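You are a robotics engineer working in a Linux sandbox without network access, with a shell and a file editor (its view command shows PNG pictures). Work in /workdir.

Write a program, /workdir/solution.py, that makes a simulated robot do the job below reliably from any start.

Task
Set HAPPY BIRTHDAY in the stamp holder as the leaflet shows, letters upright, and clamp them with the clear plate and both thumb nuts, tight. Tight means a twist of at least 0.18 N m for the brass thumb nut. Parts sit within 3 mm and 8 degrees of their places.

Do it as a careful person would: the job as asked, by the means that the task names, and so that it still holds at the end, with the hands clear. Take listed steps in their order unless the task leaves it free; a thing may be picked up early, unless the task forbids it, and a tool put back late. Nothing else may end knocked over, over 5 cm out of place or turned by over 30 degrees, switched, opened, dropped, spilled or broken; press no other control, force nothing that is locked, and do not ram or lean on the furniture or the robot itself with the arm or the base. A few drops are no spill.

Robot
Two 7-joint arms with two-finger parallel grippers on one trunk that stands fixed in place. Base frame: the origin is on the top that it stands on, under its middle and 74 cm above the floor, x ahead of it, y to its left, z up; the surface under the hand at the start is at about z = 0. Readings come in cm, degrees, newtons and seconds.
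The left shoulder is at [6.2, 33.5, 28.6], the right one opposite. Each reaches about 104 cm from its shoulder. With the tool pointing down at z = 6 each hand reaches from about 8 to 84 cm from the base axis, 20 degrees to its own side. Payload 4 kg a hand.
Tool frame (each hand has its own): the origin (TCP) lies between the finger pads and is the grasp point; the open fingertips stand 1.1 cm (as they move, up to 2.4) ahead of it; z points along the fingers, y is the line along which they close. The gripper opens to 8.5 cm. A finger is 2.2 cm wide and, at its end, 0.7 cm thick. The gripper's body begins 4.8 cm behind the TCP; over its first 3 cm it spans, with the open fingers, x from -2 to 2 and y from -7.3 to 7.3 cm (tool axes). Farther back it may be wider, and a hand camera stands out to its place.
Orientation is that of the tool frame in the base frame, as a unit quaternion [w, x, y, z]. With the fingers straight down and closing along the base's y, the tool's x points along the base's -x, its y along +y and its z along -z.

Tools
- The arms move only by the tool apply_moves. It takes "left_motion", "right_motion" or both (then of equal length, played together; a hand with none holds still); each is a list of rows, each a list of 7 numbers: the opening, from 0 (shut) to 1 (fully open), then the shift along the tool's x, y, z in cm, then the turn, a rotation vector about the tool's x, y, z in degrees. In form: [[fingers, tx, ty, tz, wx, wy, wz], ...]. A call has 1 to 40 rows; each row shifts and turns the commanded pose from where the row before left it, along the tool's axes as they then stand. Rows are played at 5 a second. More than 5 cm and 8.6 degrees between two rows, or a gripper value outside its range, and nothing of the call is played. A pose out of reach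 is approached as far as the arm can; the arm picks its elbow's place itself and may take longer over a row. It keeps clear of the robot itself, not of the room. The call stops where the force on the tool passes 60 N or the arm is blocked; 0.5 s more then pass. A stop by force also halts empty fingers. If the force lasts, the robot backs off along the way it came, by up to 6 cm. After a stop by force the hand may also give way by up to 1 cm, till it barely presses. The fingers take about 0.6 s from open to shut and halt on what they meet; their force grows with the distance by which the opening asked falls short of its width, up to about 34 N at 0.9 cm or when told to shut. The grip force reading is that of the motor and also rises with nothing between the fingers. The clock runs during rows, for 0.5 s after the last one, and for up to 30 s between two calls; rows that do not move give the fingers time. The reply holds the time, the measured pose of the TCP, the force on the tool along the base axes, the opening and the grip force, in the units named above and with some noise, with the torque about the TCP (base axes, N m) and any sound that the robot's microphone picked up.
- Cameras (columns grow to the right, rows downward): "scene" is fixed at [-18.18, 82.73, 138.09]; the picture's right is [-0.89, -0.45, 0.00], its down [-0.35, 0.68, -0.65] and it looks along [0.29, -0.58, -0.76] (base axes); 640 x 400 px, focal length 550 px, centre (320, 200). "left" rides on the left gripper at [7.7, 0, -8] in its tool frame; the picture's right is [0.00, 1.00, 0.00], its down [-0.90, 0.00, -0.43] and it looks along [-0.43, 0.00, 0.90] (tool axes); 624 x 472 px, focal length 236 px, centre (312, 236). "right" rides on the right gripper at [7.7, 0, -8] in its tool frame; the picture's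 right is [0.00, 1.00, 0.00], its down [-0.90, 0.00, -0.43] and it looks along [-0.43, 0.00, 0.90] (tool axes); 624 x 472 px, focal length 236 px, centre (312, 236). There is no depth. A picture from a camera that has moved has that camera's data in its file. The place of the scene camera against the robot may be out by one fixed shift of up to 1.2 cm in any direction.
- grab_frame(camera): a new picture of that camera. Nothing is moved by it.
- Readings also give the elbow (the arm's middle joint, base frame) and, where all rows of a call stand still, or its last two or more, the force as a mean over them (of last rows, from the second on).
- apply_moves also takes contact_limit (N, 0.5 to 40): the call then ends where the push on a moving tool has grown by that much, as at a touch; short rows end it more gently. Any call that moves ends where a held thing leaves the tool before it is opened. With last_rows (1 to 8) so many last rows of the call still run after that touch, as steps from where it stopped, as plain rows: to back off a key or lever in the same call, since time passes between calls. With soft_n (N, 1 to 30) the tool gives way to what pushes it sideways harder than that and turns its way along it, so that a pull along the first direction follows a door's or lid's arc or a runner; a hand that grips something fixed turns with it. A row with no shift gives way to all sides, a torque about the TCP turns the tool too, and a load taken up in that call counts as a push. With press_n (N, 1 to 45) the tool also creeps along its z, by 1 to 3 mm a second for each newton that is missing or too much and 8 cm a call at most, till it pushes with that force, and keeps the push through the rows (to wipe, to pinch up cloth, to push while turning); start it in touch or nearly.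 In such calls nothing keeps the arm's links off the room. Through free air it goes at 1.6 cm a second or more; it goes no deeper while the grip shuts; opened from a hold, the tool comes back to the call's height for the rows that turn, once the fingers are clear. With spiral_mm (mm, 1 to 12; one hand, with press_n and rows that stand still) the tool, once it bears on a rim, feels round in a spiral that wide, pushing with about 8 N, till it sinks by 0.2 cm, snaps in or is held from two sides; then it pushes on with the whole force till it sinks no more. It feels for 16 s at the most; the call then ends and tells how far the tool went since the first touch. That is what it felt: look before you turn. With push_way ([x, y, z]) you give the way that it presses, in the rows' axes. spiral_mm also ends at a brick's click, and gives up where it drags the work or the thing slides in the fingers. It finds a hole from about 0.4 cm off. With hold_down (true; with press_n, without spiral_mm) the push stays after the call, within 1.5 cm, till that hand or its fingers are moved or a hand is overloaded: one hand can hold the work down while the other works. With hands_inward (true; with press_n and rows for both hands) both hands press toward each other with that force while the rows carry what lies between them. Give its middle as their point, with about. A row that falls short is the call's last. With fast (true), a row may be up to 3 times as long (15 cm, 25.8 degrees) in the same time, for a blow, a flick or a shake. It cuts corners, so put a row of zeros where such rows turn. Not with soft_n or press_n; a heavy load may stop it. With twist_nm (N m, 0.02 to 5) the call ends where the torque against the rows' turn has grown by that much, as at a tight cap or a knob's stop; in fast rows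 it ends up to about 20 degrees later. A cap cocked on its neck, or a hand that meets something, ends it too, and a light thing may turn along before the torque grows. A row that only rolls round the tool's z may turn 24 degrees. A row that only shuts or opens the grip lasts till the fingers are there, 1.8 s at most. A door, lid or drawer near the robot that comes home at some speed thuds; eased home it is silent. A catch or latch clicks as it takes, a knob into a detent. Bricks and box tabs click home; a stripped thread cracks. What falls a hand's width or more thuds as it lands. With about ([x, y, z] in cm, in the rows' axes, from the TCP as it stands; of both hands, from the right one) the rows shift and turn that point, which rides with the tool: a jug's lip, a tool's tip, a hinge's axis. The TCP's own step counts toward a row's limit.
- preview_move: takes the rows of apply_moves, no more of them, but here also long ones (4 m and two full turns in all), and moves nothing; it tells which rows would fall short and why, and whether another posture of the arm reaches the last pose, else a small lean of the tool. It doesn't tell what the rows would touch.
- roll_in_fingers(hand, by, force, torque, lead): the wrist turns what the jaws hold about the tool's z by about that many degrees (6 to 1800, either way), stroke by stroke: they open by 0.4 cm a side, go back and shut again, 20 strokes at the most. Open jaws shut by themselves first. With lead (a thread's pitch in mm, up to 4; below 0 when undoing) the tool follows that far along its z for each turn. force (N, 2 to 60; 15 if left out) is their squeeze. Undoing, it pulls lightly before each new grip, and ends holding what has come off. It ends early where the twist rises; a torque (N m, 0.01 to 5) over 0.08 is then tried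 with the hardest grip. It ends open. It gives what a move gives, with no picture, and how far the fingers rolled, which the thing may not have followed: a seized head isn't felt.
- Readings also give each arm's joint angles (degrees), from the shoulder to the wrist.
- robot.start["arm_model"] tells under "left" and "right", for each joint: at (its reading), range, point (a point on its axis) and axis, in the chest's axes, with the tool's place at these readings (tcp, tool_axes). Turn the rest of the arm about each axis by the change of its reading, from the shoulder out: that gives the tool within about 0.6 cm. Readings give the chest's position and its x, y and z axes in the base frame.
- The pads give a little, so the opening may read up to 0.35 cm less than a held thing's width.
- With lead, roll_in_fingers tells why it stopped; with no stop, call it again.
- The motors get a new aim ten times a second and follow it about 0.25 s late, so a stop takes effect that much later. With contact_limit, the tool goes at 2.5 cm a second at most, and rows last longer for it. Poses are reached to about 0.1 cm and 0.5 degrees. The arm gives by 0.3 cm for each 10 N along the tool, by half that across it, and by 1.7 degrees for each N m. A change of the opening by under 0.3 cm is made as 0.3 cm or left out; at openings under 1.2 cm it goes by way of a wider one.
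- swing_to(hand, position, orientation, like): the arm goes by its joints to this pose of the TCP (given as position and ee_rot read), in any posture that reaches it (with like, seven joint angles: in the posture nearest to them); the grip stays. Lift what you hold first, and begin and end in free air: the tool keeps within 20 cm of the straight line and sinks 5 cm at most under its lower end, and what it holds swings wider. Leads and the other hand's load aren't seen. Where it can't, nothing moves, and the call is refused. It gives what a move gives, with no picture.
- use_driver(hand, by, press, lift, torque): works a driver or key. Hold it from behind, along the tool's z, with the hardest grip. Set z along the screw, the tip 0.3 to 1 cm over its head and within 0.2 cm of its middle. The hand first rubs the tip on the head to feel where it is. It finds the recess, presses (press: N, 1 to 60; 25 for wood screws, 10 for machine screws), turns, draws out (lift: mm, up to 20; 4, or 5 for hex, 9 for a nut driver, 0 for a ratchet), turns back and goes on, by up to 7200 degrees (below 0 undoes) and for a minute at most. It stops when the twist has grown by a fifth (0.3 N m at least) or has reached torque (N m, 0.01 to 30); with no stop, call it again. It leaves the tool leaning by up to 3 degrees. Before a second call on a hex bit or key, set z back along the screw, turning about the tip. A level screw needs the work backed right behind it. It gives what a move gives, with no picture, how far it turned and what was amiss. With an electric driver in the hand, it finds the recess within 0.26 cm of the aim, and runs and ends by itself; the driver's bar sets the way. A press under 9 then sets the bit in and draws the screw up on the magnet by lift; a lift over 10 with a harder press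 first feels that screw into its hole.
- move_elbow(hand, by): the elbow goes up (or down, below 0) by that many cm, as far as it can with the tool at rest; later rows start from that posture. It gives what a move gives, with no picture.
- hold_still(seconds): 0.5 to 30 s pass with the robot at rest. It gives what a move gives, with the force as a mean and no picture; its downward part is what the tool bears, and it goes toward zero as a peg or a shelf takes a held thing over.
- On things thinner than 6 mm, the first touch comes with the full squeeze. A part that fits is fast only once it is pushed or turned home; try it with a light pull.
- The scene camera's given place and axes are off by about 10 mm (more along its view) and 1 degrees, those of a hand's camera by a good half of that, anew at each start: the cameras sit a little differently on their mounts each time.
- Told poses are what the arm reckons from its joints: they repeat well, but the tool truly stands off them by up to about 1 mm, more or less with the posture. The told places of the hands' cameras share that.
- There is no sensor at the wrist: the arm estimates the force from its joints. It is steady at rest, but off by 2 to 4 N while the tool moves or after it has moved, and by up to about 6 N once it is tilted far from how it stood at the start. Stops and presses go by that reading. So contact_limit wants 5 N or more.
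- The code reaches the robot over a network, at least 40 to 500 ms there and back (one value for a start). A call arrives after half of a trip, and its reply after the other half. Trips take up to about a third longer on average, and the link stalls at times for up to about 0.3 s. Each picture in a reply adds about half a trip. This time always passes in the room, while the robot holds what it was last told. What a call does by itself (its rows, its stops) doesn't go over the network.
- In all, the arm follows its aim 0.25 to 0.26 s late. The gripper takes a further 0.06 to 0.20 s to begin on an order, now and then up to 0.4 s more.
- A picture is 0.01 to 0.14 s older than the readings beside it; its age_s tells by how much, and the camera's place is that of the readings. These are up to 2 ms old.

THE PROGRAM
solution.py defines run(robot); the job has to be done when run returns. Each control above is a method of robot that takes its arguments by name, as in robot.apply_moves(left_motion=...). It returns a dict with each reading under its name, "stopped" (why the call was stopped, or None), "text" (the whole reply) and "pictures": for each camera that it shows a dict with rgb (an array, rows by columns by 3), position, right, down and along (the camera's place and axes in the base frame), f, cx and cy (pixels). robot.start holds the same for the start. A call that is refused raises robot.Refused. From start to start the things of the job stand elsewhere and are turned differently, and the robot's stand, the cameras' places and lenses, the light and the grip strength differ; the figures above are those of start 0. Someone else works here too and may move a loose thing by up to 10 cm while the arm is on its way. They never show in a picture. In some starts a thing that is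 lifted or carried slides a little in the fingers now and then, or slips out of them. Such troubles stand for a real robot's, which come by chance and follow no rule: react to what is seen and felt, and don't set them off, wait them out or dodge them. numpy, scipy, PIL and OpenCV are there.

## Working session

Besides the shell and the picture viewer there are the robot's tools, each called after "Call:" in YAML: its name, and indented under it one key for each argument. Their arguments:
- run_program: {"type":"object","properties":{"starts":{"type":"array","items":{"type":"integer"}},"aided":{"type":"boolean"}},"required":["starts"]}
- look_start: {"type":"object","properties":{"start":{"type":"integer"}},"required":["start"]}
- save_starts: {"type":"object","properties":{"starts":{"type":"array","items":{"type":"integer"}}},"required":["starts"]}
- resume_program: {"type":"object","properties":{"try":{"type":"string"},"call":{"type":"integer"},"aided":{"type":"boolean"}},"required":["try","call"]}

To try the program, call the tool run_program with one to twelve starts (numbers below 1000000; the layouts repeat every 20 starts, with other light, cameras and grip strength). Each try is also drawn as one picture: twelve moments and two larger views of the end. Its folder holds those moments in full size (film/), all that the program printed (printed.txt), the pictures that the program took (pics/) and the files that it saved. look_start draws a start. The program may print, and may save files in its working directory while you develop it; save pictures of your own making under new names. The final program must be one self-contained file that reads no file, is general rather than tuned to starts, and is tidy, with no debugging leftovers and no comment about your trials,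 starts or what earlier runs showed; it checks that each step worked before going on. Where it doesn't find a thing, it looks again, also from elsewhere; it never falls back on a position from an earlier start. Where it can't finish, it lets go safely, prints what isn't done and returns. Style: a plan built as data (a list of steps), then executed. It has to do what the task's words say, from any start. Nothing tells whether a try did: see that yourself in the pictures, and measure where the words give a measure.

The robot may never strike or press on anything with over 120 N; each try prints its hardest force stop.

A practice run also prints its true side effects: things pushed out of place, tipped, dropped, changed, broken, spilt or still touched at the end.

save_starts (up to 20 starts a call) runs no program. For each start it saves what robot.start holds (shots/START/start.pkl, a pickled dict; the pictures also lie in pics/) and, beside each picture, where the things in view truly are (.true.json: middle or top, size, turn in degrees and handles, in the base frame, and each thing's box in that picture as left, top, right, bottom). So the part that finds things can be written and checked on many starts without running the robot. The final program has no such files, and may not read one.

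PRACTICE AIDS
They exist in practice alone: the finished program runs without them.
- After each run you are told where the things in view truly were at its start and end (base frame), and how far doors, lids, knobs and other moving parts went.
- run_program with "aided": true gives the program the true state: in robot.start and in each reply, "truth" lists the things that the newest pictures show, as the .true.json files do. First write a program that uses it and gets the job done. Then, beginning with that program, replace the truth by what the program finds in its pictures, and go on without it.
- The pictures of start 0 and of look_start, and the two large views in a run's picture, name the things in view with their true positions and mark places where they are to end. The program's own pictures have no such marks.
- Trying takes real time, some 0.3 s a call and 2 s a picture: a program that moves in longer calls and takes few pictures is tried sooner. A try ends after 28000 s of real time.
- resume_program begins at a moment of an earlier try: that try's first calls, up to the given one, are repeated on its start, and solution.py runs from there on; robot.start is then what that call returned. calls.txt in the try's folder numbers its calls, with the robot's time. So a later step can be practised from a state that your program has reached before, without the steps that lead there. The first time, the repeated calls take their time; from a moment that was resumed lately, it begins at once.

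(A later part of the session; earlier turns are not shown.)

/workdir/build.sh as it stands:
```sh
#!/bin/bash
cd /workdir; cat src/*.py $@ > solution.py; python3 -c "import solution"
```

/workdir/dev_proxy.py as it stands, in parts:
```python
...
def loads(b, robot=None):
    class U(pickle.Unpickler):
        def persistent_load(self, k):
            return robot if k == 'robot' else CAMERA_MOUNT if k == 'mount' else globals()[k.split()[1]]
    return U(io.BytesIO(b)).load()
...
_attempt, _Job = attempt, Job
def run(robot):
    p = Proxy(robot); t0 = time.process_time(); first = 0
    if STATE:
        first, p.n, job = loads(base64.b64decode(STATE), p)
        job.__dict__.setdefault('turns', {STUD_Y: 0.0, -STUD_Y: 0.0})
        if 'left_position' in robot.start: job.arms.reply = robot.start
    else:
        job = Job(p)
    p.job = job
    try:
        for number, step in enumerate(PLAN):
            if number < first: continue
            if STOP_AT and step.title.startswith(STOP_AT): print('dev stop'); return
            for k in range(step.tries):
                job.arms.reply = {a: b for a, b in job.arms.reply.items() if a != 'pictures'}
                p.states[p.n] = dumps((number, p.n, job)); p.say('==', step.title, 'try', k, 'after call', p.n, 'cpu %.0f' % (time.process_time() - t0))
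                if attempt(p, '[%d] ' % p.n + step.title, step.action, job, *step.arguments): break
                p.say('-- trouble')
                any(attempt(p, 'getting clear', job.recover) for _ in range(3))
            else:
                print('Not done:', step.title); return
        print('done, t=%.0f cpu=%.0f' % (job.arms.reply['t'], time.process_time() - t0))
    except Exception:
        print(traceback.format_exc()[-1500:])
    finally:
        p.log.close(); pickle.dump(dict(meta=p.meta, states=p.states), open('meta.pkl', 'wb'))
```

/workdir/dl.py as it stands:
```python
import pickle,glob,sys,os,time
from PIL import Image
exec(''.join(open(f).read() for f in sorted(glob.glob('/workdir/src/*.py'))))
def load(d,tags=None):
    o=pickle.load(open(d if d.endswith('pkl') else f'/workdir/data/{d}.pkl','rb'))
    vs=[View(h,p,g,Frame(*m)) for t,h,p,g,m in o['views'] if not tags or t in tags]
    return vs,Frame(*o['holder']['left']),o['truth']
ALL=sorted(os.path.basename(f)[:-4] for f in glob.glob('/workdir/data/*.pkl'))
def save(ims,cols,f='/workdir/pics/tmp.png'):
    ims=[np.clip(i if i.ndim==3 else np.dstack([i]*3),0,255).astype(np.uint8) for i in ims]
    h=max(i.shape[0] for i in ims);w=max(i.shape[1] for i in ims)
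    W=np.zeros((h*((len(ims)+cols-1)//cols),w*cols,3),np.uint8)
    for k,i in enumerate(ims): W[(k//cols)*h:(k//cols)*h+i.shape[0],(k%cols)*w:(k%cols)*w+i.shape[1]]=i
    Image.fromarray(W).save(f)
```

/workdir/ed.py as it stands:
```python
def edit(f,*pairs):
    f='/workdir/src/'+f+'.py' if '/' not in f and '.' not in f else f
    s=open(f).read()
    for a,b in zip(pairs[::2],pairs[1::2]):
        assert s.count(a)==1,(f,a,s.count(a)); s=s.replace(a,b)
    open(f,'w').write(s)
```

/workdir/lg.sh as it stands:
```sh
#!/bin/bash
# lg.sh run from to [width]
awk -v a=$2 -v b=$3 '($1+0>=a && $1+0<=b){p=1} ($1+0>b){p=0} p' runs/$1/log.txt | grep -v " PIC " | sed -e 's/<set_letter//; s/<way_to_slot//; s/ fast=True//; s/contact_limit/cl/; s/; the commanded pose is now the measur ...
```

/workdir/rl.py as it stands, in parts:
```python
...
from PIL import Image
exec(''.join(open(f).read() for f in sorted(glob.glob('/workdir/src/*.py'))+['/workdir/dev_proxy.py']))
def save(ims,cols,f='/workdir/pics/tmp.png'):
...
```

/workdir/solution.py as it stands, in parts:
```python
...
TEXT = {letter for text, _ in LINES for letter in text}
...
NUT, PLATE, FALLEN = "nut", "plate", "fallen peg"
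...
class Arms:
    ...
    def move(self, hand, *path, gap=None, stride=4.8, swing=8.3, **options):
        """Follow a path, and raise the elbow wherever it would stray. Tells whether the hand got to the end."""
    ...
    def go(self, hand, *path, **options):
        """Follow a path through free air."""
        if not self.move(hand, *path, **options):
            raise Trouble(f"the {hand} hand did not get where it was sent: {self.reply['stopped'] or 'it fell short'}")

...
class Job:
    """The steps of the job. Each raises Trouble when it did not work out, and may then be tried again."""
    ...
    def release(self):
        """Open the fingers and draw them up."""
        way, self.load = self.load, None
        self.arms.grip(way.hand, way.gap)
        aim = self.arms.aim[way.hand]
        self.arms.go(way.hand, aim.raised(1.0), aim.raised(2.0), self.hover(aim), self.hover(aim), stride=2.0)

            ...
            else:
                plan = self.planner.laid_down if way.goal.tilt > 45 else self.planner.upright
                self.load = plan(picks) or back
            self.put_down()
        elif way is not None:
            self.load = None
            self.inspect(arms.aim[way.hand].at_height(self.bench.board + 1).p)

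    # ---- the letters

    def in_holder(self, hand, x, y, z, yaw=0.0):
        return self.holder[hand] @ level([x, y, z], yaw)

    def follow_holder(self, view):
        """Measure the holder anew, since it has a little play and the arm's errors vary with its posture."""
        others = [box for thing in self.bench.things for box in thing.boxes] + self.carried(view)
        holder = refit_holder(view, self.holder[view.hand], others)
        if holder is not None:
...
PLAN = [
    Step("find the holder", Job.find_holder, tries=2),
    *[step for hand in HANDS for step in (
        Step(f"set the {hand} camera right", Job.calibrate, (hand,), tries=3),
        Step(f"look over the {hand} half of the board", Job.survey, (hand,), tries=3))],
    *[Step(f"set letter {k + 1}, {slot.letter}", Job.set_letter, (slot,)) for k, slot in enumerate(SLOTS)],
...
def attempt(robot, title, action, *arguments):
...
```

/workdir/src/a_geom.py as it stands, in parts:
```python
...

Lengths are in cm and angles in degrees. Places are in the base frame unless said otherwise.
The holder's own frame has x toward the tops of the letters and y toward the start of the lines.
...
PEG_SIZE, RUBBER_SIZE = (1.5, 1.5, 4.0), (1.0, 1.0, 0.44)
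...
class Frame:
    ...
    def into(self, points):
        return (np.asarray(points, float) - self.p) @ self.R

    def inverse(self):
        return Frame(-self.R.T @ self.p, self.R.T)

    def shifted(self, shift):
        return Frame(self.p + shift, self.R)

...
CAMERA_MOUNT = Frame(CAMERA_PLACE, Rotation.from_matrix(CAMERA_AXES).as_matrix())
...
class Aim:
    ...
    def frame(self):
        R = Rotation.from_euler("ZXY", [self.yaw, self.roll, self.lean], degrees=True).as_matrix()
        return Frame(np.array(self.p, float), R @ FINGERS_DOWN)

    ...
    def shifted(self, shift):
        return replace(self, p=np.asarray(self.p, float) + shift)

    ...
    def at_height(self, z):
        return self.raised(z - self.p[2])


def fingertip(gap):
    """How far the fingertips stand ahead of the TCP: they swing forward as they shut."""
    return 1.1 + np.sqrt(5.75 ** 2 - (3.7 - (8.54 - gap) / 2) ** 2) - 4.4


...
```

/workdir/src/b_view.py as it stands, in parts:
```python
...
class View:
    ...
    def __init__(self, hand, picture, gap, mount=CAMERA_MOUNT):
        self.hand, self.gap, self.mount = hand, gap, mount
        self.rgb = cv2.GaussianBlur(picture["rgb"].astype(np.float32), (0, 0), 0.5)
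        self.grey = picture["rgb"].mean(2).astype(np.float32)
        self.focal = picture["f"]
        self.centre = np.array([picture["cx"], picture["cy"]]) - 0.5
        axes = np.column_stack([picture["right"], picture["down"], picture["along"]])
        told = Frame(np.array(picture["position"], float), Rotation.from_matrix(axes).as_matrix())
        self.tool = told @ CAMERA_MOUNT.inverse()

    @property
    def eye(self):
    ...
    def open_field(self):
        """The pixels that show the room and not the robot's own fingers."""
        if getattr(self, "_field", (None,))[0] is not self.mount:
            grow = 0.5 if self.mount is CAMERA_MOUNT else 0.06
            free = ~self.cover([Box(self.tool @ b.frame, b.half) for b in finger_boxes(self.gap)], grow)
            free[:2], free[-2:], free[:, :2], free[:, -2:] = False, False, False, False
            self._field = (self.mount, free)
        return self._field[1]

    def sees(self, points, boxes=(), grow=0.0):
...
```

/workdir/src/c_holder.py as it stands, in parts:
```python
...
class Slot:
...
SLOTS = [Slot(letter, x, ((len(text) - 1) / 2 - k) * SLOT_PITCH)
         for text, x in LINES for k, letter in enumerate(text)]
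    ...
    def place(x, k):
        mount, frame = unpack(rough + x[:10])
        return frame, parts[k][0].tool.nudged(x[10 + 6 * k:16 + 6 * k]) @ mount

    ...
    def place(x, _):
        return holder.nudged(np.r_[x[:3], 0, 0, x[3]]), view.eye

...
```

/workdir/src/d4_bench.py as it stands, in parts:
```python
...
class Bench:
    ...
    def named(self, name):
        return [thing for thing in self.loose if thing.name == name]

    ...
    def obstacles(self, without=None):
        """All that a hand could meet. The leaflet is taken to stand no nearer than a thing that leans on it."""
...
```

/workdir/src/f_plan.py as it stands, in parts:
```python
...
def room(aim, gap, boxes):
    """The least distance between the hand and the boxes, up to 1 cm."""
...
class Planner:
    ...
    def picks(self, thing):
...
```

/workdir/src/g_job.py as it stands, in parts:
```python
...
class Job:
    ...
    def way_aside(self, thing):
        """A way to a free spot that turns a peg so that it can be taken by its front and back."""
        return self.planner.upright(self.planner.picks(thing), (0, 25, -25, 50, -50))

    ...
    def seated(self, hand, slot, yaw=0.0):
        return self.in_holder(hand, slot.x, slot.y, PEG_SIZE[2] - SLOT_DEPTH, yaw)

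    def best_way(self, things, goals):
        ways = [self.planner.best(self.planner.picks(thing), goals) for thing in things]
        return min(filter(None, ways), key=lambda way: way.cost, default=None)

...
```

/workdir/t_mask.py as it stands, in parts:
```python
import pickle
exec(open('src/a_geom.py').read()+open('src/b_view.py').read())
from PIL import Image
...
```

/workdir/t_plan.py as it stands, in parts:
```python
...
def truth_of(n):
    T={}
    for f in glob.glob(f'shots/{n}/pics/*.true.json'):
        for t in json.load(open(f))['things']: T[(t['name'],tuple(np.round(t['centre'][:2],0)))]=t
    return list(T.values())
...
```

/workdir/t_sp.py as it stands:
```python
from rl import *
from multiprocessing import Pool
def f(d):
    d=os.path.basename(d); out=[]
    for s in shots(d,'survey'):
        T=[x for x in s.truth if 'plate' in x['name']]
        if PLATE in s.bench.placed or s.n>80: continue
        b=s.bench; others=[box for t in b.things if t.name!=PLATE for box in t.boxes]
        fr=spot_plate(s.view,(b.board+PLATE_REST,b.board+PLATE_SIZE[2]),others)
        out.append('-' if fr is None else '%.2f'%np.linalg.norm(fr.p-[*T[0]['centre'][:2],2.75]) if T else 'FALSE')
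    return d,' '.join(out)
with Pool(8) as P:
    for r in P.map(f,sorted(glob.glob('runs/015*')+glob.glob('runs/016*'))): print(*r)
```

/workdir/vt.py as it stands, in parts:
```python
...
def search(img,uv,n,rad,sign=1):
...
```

```bash
cd /workdir; cat > /tmp/a.py <<'E'
import re,sys,numpy as np
for r in sys.argv[1:]:
    print(r); cur=[]
    for l in open(f'/workdir/runs/{r}/log.txt'):
        if 'wring' in l and ' mv ' in l:
            g=float(re.search(r' g([\d.]+)',l)[1]); M=float(re.search(r' M(-?[\d.]+)',l)[1]); cur.append((g,M))
            if g>3.5:
                a=np.array(cur); cur=[]
                print('  M',' '.join('%d'%round(100*m) for m in a[:,1]),'| g',' '.join('%d'%round(100*(g-2.7)) for g in a[-12:-1,0]))
E
python3 /tmp/a.py 021_start4008 021_start4004 021_start4018; cat t_plan.py | head -30
```

```text
021_start4008
  M -3 6 -2 7 -3 8 19 16 8 15 1 5 7 17 9 10 11 19 26 35 28 29 19 41 23 -1 | g -10 -10 -10 -10 -10 -10 -10 -10 -10 -5 5
  M 14 31 33 21 10 7 36 31 37 20 21 | g -15 -3 5 10 5 -3 -10 -3 5 10
  M -3 29 27 26 15 11 1 44 22 24 10 2 16 32 22 31 22 3 30 36 1 | g 10 5 3 -10 -3 5 10 5 3 -10 -3
  M 16 13 7 -13 25 35 25 29 5 -9 28 23 10 12 12 -12 21 22 16 1 0 14 33 31 20 -3 | g 3 -5 -5 3 10 10 3 -10 -3 5 10
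  M 9 14 13 10 -8 29 36 28 16 -4 -19 35 21 16 21 -7 -8 22 26 1 14 -6 13 32 0 | g 10 5 3 -10 -3 5 10 5 -3 -10 -3
  M 0 0 40 29 8 12 -1 26 40 29 16 | g 3 -10 -3 5 10 5 -3 -10 -3 5
  M 1 -7 37 32 20 19 0 3 38 26 28 17 3 39 38 10 | g 10 5 3 -10 -3 5 10 5 -3 -10 3
  M 14 39 9 -4 9 -22 26 24 15 -2 -16 30 6 | g 3 10 10 3 -10 -3 5 10 5 -3 -15
  M 7 10 10 14 -14 -21 38 26 14 11 -6 10 12 32 1 7 -8 23 20 -8 | g 10 10 3 -10 -3 5 10 5 -3 -10 3
021_start4004
  M 7 17 10 11 4 -1 18 14 15 -4 3 18 4 18 10 0 5 -8 14 27 26 27 30 14 24 -7 | g 6 6 6 6 6 6 -1 -10 -10 -10 -10
  M 13 15 11 32 44 50 53 35 27 5 -2 8 35 6 23 9 | g -10 -10 -1 6 11 6 1 -10 -1 6 11
  M 5 40 36 27 15 7 -2 42 29 13 27 4 2 28 35 29 15 15 -10 35 27 28 9 17 15 | g -5 1 11 11 1 -10 -5 1 11 11 1
  M 7 -4 30 33 28 15 3 12 37 38 12 | g 6 -1 -10 1 6 11 6 -1 -10 1
  M -7 47 30 16 1 17 41 19 30 21 -1 | g -10 -1 6 11 6 -1 -10 1 6 11
  M 9 14 -1 47 45 32 14 5 24 8 | g 11 1 -10 -5 6 11 6 1 -10
021_start4018
  M 1 6 2 5 3 -6 -15 13 2 4 1 5 7 6 6 22 32 31 52 51 36 45 6 1 -14 -5 | g -10 -10 -10 -10 -10 -10 3 6 11 6 -5
  M -5 0 27 30 31 5 10 4 37 23 -4 | g 6 3 -10 -2 6 11 6 -2 -10 -2
  M -9 36 23 30 17 23 16 30 30 27 34 47 34 25 5 -1 21 17 19 7 19 -4 30 33 28 11 | g 6 -5 -5 3 11 11 3 -5 -5 3 11
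  M 17 22 25 16 1 35 28 18 9 22 16 | g -2 6 11 6 -2 -10 -2 6 11 6
  M 11 29 36 9 -3 -6 42 31 38 4 4 33 17 -21 | g 11 11 3 -5 -5 6 11 11 3 -10 -2
  M 7 10 -8 49 33 20 6 -6 2 22 -15 | g 11 6 -5 -5 6 11 6 3 -10 -2
  M -19 22 24 21 1 4 27 28 44 2 -11 | g -10 -2 6 11 6 -2 -10 -2 6 11
from dl import *
import json
class FakeRobot:
    class Refused(Exception): pass
    def __init__(s,n): s.start=pickle.load(open(f'shots/{n}/start.pkl','rb'))
def truth_of(n):
    T={}
    for f in glob.glob(f'shots/{n}/pics/*.true.json'):
        for t in json.load(open(f))['things']: T[(t['name'],tuple(np.round(t['centre'][:2],0)))]=t
    return list(T.values())
def job_of(n):
    T=truth_of(n); J=Job(FakeRobot(n))
    pl=[t for t in T if 'plate' in t['name']][0]
    H=level([pl['centre'][0]-11.5,pl['centre'][1],3.2],0)
    J.bench=B=Bench(H); J.planner=Planner(J.arms,B); J.holder={h:H for h in HANDS}; J.arms.elbow_bound=H.p[1]-ELBOW_WIDTH
    for t in T:
        c=np.array(t['centre'])
        if 'peg' in t['name']:
            if t['tilt']<5: B.loose.append(Thing(t['name'].split()[1].upper(),level(c+2*UP,t['yaw']+90)))
            else: print('   fallen',t['name'],H.into(c).round(1),t['yaw'],t['tilt'])
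        elif 'nut' in t['name']: B.loose.append(Thing(NUT,level([*c[:2],3.2])))
        elif 'plate' in t['name']: B.loose.append(Thing(PLATE,level([*c[:2],2.75],t['yaw']+90)))
    return J
def show(w):
    return '%s c%.2f pick y%.0f l%.0f place y%.0f l%.0f g%.1f'%(w.hand[0],w.cost,w.pick.yaw,w.pick.lean,w.place.yaw,w.place.lean,w.gap)+' x%.2f'%w.held.out([0,0,-.9])[0]
if __name__=='__main__':
    for n in map(int,sys.argv[1:]) if sys.argv[1:] else range(20):
        J=job_of(n); B=J.bench; P=J.planner; print(n,B.holder.p); t0=time.time(); line=[]
        for slot in SLOTS:
            pegs=B.named(slot.letter)
```

```bash
cd /workdir && cat > /tmp/a.py <<'E'
import sys; sys.path.insert(0,'/workdir')
from rl import *
M=pickle.load(open('runs/021_start4005/meta.pkl','rb'))
print(sorted(M['states'])[-4:])
n,_,job=loads(M['states'][201])
B,P=job.bench,job.planner
for t in B.loose: print(t.name,B.holder.into(t.frame.p).round(2),round(t.frame.yaw))
A=B.named('A')[0]
boxes=B.obstacles(A)
res=[]
for w in P.picks(A):
    r=[(room(w.pick,w.gap,[b]),k) for k,b in enumerate(boxes)]
    res.append((min(r),w.hand,round(w.pick.yaw),round(w.pick.lean),round(w.gap,1),round(w.cost,2),w.pick.p.round(2)))
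for r in sorted(res,key=lambda r:-r[0][0])[:8]: print(r)
print(len(res),[ (k,B.holder.into(b.frame.p).round(1)) for k,b in enumerate(boxes) if k in {r[0][1] for r in res}])
E
python3 /tmp/a.py; ./lg.sh 021_start4005 190 201 200 | tail -8
```

```text
[164, 177, 189, 201]
nut [19.9  16.54  0.03] 0
plate [11.52 -0.05 -0.44] 0
Y [10.67 32.52  2.33] -112
E [ 0.46 26.16  2.41] 0
K [  7.42 -21.61   2.41] 0
nut [ 19.84 -20.46  -0.09] 0
A [ 22.93 -24.65   0.71] -89
N [  0.44 -30.8    2.41] -180
((np.float64(0.05960411222974854), 0), 'right', 91, 0, 2.1, np.float64(0.35), array([ 50.02, -16.  ,   4.63]))
((np.float64(0.05960411222974854), 0), 'right', -89, 0, 2.1, np.float64(0.44), array([ 50.02, -16.  ,   4.63]))
((np.float64(0.05629793880186468), 0), 'right', 91, 0, 2.1, np.float64(0.32), array([ 50.02, -16.25,   4.63]))
((np.float64(0.05629793880186468), 0), 'right', -89, 0, 2.1, np.float64(0.42), array([ 50.02, -16.25,   4.63]))
((np.float64(0.05299176537398437), 0), 'right', 91, 0, 2.1, np.float64(0.3), array([ 50.03, -16.5 ,   4.63]))
((np.float64(0.05299176537398437), 0), 'right', -89, 0, 2.1, np.float64(0.39), array([ 50.03, -16.5 ,   4.63]))
((np.float64(0.049685591946100505), 0), 'right', 91, 0, 2.1, np.float64(0.32), array([ 50.03, -16.75,   4.63]))
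((np.float64(0.049685591946100505), 0), 'right', -89, 0, 2.1, np.float64(0.41), array([ 50.03, -16.75,   4.63]))
140 [(0, array([39.1, -0. ,  5. ]))]
== set letter 12, A try 4 after call 201 cpu 23
-- trouble
== set letter 12, A try 5 after call 201 cpu 24
-- trouble
== set letter 12, A try 6 after call 201 cpu 26
-- trouble
== set letter 12, A try 7 after call 201 cpu 28
-- trouble
```

View /workdir/runs/021_start4005/film/11_290s.png

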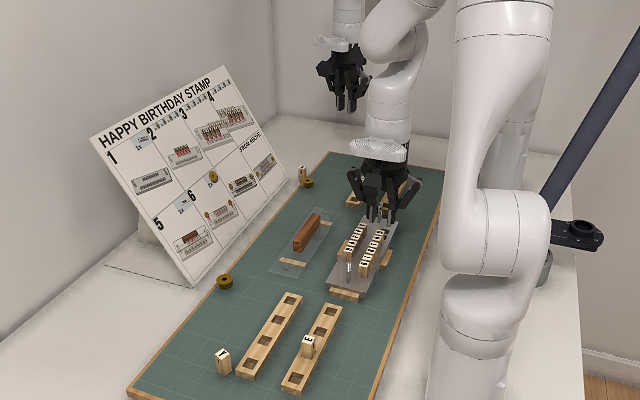

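```bash
cd /workdir && cat > /tmp/a.py <<'E'
import sys; sys.path.insert(0,'/workdir')
from t_plan import *
for n in range(20):
    T=truth_of(n); pl=[t for t in T if 'plate' in t['name']][0]; H=np.array([pl['centre'][0]-11.5,pl['centre'][1],0])
    L=[t for t in T if 'leaflet' in t['name']]
    far=[(t['name'].split()[1],(np.array(t['centre'])-H).round(1).tolist(),t['tilt']) for t in T if ('peg' in t['name'] or 'nut' in t['name']) and t['centre'][0]-H[0]>21.5]
    if L:
        l=L[0]; c=np.array(l['centre'])-H; a=np.radians(l['yaw']+90); d=min(l['size'][:2])/2
        print(n,c.round(1),l['yaw'],l['size'],'foot %.1f..%.1f'%(c[0]-d-21*abs(np.sin(a)),c[0]-d+21*abs(np.sin(a))),far)
    else: print(n,far)
E
python3 /tmp/a.py
```

```text
0 [('i', [24.0, 18.1, 1.3], 65)]
1 [('a', [23.8, -16.5, 2.5], 54)]
2 []
3 []
4 []
5 [('a', [22.9, -24.6, 2.0], 0)]
6 []
7 [('h', [21.6, -23.4, 3.5], 0)]
8 [34.3 -8.4 13.3] -92.0 [42.0, 19.3, 26.5] foot 23.9..25.4 []
9 []
10 []
11 []
12 []
13 []
14 []
15 [34.7 -3.  13.3] -90.0 [42.0, 19.3, 26.5] foot 25.1..25.1 []
16 []
17 []
18 []
19 []
```

```bash
cd /workdir && cat > /tmp/e.py <<'E'
import sys; sys.path.insert(0,'/workdir')
from ed import edit
edit('f_plan', """        return [(line, -0.9 * z, PEG_SIZE[0], play, (0, -10, 10, -20, 20), (0, 0.25, -0.25, 0.5, -0.5))
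""", """        return [(line, -0.9 * z, PEG_SIZE[0], play, (0, -10, 10, -20, 20, -32), (0, 0.25, -0.25, 0.5, -0.5))
""")
E
python3 /tmp/e.py; cat > /tmp/a.py <<'E'
import sys; sys.path.insert(0,'/workdir')
from rl import *
M=pickle.load(open('runs/021_start4005/meta.pkl','rb'))
n,_,job=loads(M['states'][201])
B,P=job.bench,job.planner
A=B.named('A')[0]; f0=A.frame
def show(w):
    return None if w is None else '%s c%.2f pick y%.0f l%.0f place y%.0f l%.0f g%.1f room %.2f'%(w.hand[0],w.cost,w.pick.yaw,w.pick.lean,w.place.yaw,w.place.lean,w.gap,room(w.pick,w.gap,B.obstacles(A)))
slot=SLOTS[11]
for dx in (-0.15,0,0.15,0.3):
    A.frame=f0.shifted(np.array([dx,0,0])); t=time.time()
    print(dx,show(job.best_way([A],[job.seated('left',slot,0)])),'|',show(job.way_aside(A)),round(time.time()-t,1))
A.frame=f0; boxes=B.obstacles(A); res=[]
for w in P.picks(A):
    r=[(round(float(room(w.pick,w.gap,[b])),2),k) for k,b in enumerate(boxes)]
    if abs(abs(w.pick.yaw)-90)>20: res.append((min(r),w.hand,round(w.pick.yaw),round(w.pick.lean),round(w.gap,1),round(float(w.cost),2),w.pick.p.round(2)))
for r in sorted(res,key=lambda r:-r[0][0])[:5]: print(r)
E
python3 /tmp/a.py; grep -n "set letter.*A try\|take<set_aside\|take<set_letter" runs/015_start5/log.txt | sed -n 1,400p | grep -A4 "12, A" | cut -c1-170
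```

```text
-0.15 None | r c1.21 pick y-89 l0 place y-50 l0 g2.1 room 0.19 0.7
0 None | r c1.85 pick y1 l-32 place y90 l-32 g2.6 room 0.71 0.7
0.15 None | r c1.85 pick y1 l-32 place y90 l-32 g2.6 room 0.72 0.6
0.3 None | r c1.84 pick y1 l-32 place y90 l-32 g2.6 room 0.70 0.6
((0.72, 0), 'right', 1, -32, 2.6, 1.01, array([ 49.6 , -16.5 ,   4.66]))
((0.71, 1), 'right', 1, -32, 2.6, 1.0, array([ 49.39, -16.51,   4.52]))
((0.71, 1), 'right', 1, -32, 2.1, 1.3, array([ 49.39, -16.51,   4.52]))
((0.7, 0), 'right', 1, -32, 2.1, 1.31, array([ 49.6 , -16.5 ,   4.66]))
((-1.65, 0), 'right', 1, -10, 2.6, 0.46, array([ 49.26, -16.51,   4.52]))
188:== set letter 12, A try 0 after call 202 cpu 16
189:203 t370.5 mv park<take<set_aside<way_to_slot<set_letter left=26 fast=True -> [44.0, 46.01, 16.23] y-69.9 l-0.1 r-0.1 g2.55 F [0.7, -0.3, 1.1]  J -8 23 15 108 -8 50 9
190:205 t375.7 mv travel<take<set_aside<way_to_slot<set_letter right=18 fast=True -> [49.83, -16.52, 8.09] y-89.2 l0.0 r0.0 g2.08 F [-0.6, 1.6, -0.6]  J 43 40 34 101 -30 
191:206 PIC right look<look<take<set_aside<way_to_slot<set_letter 55
192:207 t378.9 mv take<set_aside<way_to_slot<set_letter right=5 contact_limit=9 -> [49.85, -16.47, 4.71] y-89.2 l0.1 r0.1 g2.08 F [-0.5, 0.7, 0.0]  J 41 44 32 102 -32 44 
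```

```bash
cd /workdir && cat > /tmp/e.py <<'E'
import sys; sys.path.insert(0,'/workdir')
from ed import edit
edit('g_job', """        \"\"\"When no grasp will do: move the nearest peg that stands in the way, and report the trouble.\"\"\"
        def distance(peg):
            return np.linalg.norm(peg.frame.p - thing.boxes[0].frame.p)

        pegs = [peg for peg in self.bench.loose if peg is not thing and peg.name in TEXT and distance(peg) < 9]
        way = next(filter(None, map(self.way_aside, sorted(pegs, key=distance))), None)
""", """        \"\"\"When no grasp will do: move the nearest of the job's pegs and nuts away, and report the trouble.\"\"\"
        def distance(other):
            return np.linalg.norm(other.frame.p - thing.boxes[0].frame.p)

        near = [other for other in self.bench.loose
                if other is not thing and other.name in {*TEXT, NUT} and distance(other) < 9]
        way = next(filter(None, map(self.way_aside, sorted(near, key=distance))), None)
""")
E
python3 /tmp/e.py; ./build.sh; cat > unused.py <<'E'
import ast,re,collections
src=open('solution.py').read(); tree=ast.parse(src)
words=collections.Counter(re.findall(r'[A-Za-z_][A-Za-z_0-9]*',src))
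for node in ast.walk(tree):
    if isinstance(node,(ast.FunctionDef,ast.ClassDef)) and words[node.name]<2: print('def',node.name)
    if isinstance(node,ast.FunctionDef):
        body=[n for n in ast.walk(node) if isinstance(n,ast.Name)]
        loads={n.id for n in body if isinstance(n.ctx,ast.Load)}
        for n in {n.id for n in body if isinstance(n.ctx,ast.Store)}|{a.arg for a in node.args.args}:
            if n not in loads and n not in('_','self'): print('local',node.name,n)
for node in tree.body:
    if isinstance(node,ast.Assign):
        for n in ast.walk(node.targets[0]):
            if isinstance(n,ast.Name) and words[n.id]<2: print('const',n.id)
    if isinstance(node,(ast.Import,ast.ImportFrom)):
        for a in node.names:
            if words[a.asname or a.name]<2: print('import',a.name)
print(max(map(len,src.split('\n'))),src.count('\n'))
print(re.findall(r'\n{4,}.*',src), len(re.findall(r'[^\n]\n\n(?:def|class|@|# ---)',src)))
E
python3 unused.py; grep -n -B2 "^# -----" solution.py | grep -v "^--" | awk 'NR%3==1' | grep -v -- "-$"
```

```text
def __matmul__
def __add__
120 1992
["\n\n\n\n# ---------------------------------------------------------------- the pegs' labels"] 8
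14-from scipy.spatial.transform import Rotation
49-WORK_WIDTH, ELBOW_WIDTH = 60.5, 51.0               # how far hands and elbows may go from the holder: a wall is near
```

```bash
cd /workdir && cat > /tmp/e.py <<'E'
import sys,re; sys.path.insert(0,'/workdir')
from ed import edit
edit('g_job', """    # ---- the letters
""", """    def let_go(self):
        \"\"\"As a last resort, lower what is held until it bears, and open the fingers.\"\"\"
        if self.load is not None:
            hand = self.load.hand
            self.arms.move(hand, self.arms.aim[hand].at_height(fingertip(0.0)), stride=0.5, contact_limit=7)
            self.release()

    # ---- the letters
""",
"""def run(robot):
    job = Job(robot)
    for number, step in enumerate(PLAN):
        for _ in range(step.tries):
            if attempt(robot, step.title, step.action, job, *step.arguments):
                break
            any(attempt(robot, "getting clear", job.recover) for _ in range(3))
        else:
            if job.bench is not None:
""", """def carry_out(robot, job, step):
    \"\"\"Try a step until it works out, getting clear after each failure. Tells whether it did.\"\"\"
    for _ in range(step.tries):
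        if attempt(robot, step.title, step.action, job, *step.arguments):
            return True
        if not any(attempt(robot, "getting clear", job.recover) for _ in range(3)):
            attempt(robot, "letting go", job.let_go)
    return False


def run(robot):
    job = Job(robot)
    for number, step in enumerate(PLAN):
        if not carry_out(robot, job, step):
            if job.bench is not None:
""")
edit('b_view', """        self.tool = told @ CAMERA_MOUNT.inverse()
""", """        self.tool = told @ CAMERA_MOUNT.inverse()
        self.fields = {}           # the open field for each mount that has been assumed
""", """        if getattr(self, "_field", (None,))[0] is not self.mount:
""", """        if self.mount not in self.fields:
""", """            self._field = (self.mount, free)
        return self._field[1]
""", """            self.fields[self.mount] = free
        return self.fields[self.mount]
""")
edit('a_geom', '''Lengths are in cm and angles''', '''The hand cameras are first set right on the holder's slots, and then find and read the pegs, the plate and the nuts.
Each thing is looked at again just before it is gripped, in the fingers over its place, and after it is let go.
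PLAN, at the end of the file, lists the steps.

Lengths are in cm and angles''')
s=open('src/c_holder.py').read(); open('src/c_holder.py','w').write(s.rstrip('\n')+'\n')
s=open('src/b_view.py').read(); open('src/b_view.py','w').write('\n\n'+s.lstrip('\n'))
s=open('src/a_geom.py').read(); open('src/a_geom.py','w').write(s.rstrip('\n')+'\n')
s=open('dev_proxy.py').read().replace("                any(attempt(p, 'getting clear', job.recover) for _ in range(3))\n","                if not any(attempt(p, 'getting clear', job.recover) for _ in range(3)): attempt(p, 'letting go', job.let_go)\n"); open('dev_proxy.py','w').write(s)
E
python3 /tmp/e.py; ./build.sh; python3 unused.py; tail -50 solution.py; python3 t_sp.py | head -3
```

```text
def __matmul__
def __add__
120 2009
[] 8
class Step:
    title: str
    action: object
    arguments: tuple = ()
    tries: int = 8


PLAN = [
    Step("find the holder", Job.find_holder, tries=2),
    *[step for hand in HANDS for step in (
        Step(f"set the {hand} camera right", Job.calibrate, (hand,), tries=3),
        Step(f"look over the {hand} half of the board", Job.survey, (hand,), tries=3))],
    *[Step(f"set letter {k + 1}, {slot.letter}", Job.set_letter, (slot,)) for k, slot in enumerate(SLOTS)],
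    Step("check the text", Job.check_letters),
    Step("lay the plate over the studs", Job.lay_plate),
    # The studs stand beyond the pegs, so tightening one nut alone would lever the plate off the other stud.
    *[Step(f"run the {side} nut down onto the plate", Job.run_nut_down, (SIDE[side] * STUD_Y,)) for side in SIDE],
    *[Step(f"{verb} the {side} nut", Job.tighten_nut, (SIDE[side] * STUD_Y,), tries=4)
      for verb in ("tighten", "re-tighten") for side in SIDE],
    Step("take the hands clear", Job.withdraw, tries=2)]


def attempt(robot, title, action, *arguments):
    try:
        action(*arguments)
    except (Trouble, robot.Refused) as trouble:
        print(f"{title}: {trouble}")
        return False
    return True


def carry_out(robot, job, step):
    """Try a step until it works out, getting clear after each failure. Tells whether it did."""
    for _ in range(step.tries):
        if attempt(robot, step.title, step.action, job, *step.arguments):
            return True
        if not any(attempt(robot, "getting clear", job.recover) for _ in range(3)):
            attempt(robot, "letting go", job.let_go)
    return False


def run(robot):
    job = Job(robot)
    for number, step in enumerate(PLAN):
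        if not carry_out(robot, job, step):
            if job.bench is not None:
                attempt(robot, "taking the hands clear", job.withdraw)
            print("Not done:", "; ".join(later.title for later in PLAN[number:]))
            return
    print("HAPPY BIRTHDAY is set and clamped.")
015_start0 0.07 - - - - 0.13 - - - -
015_start1 0.06 - - - - 0.08 - - - -
015_start11 0.07 - - - - 0.07 - - - -
```

```bash
cd /workdir; cp solution.py /tmp/solution_v1.py; md5sum solution.py
```

```text
6222781e980789aa8cc3064373af7840  solution.py
```

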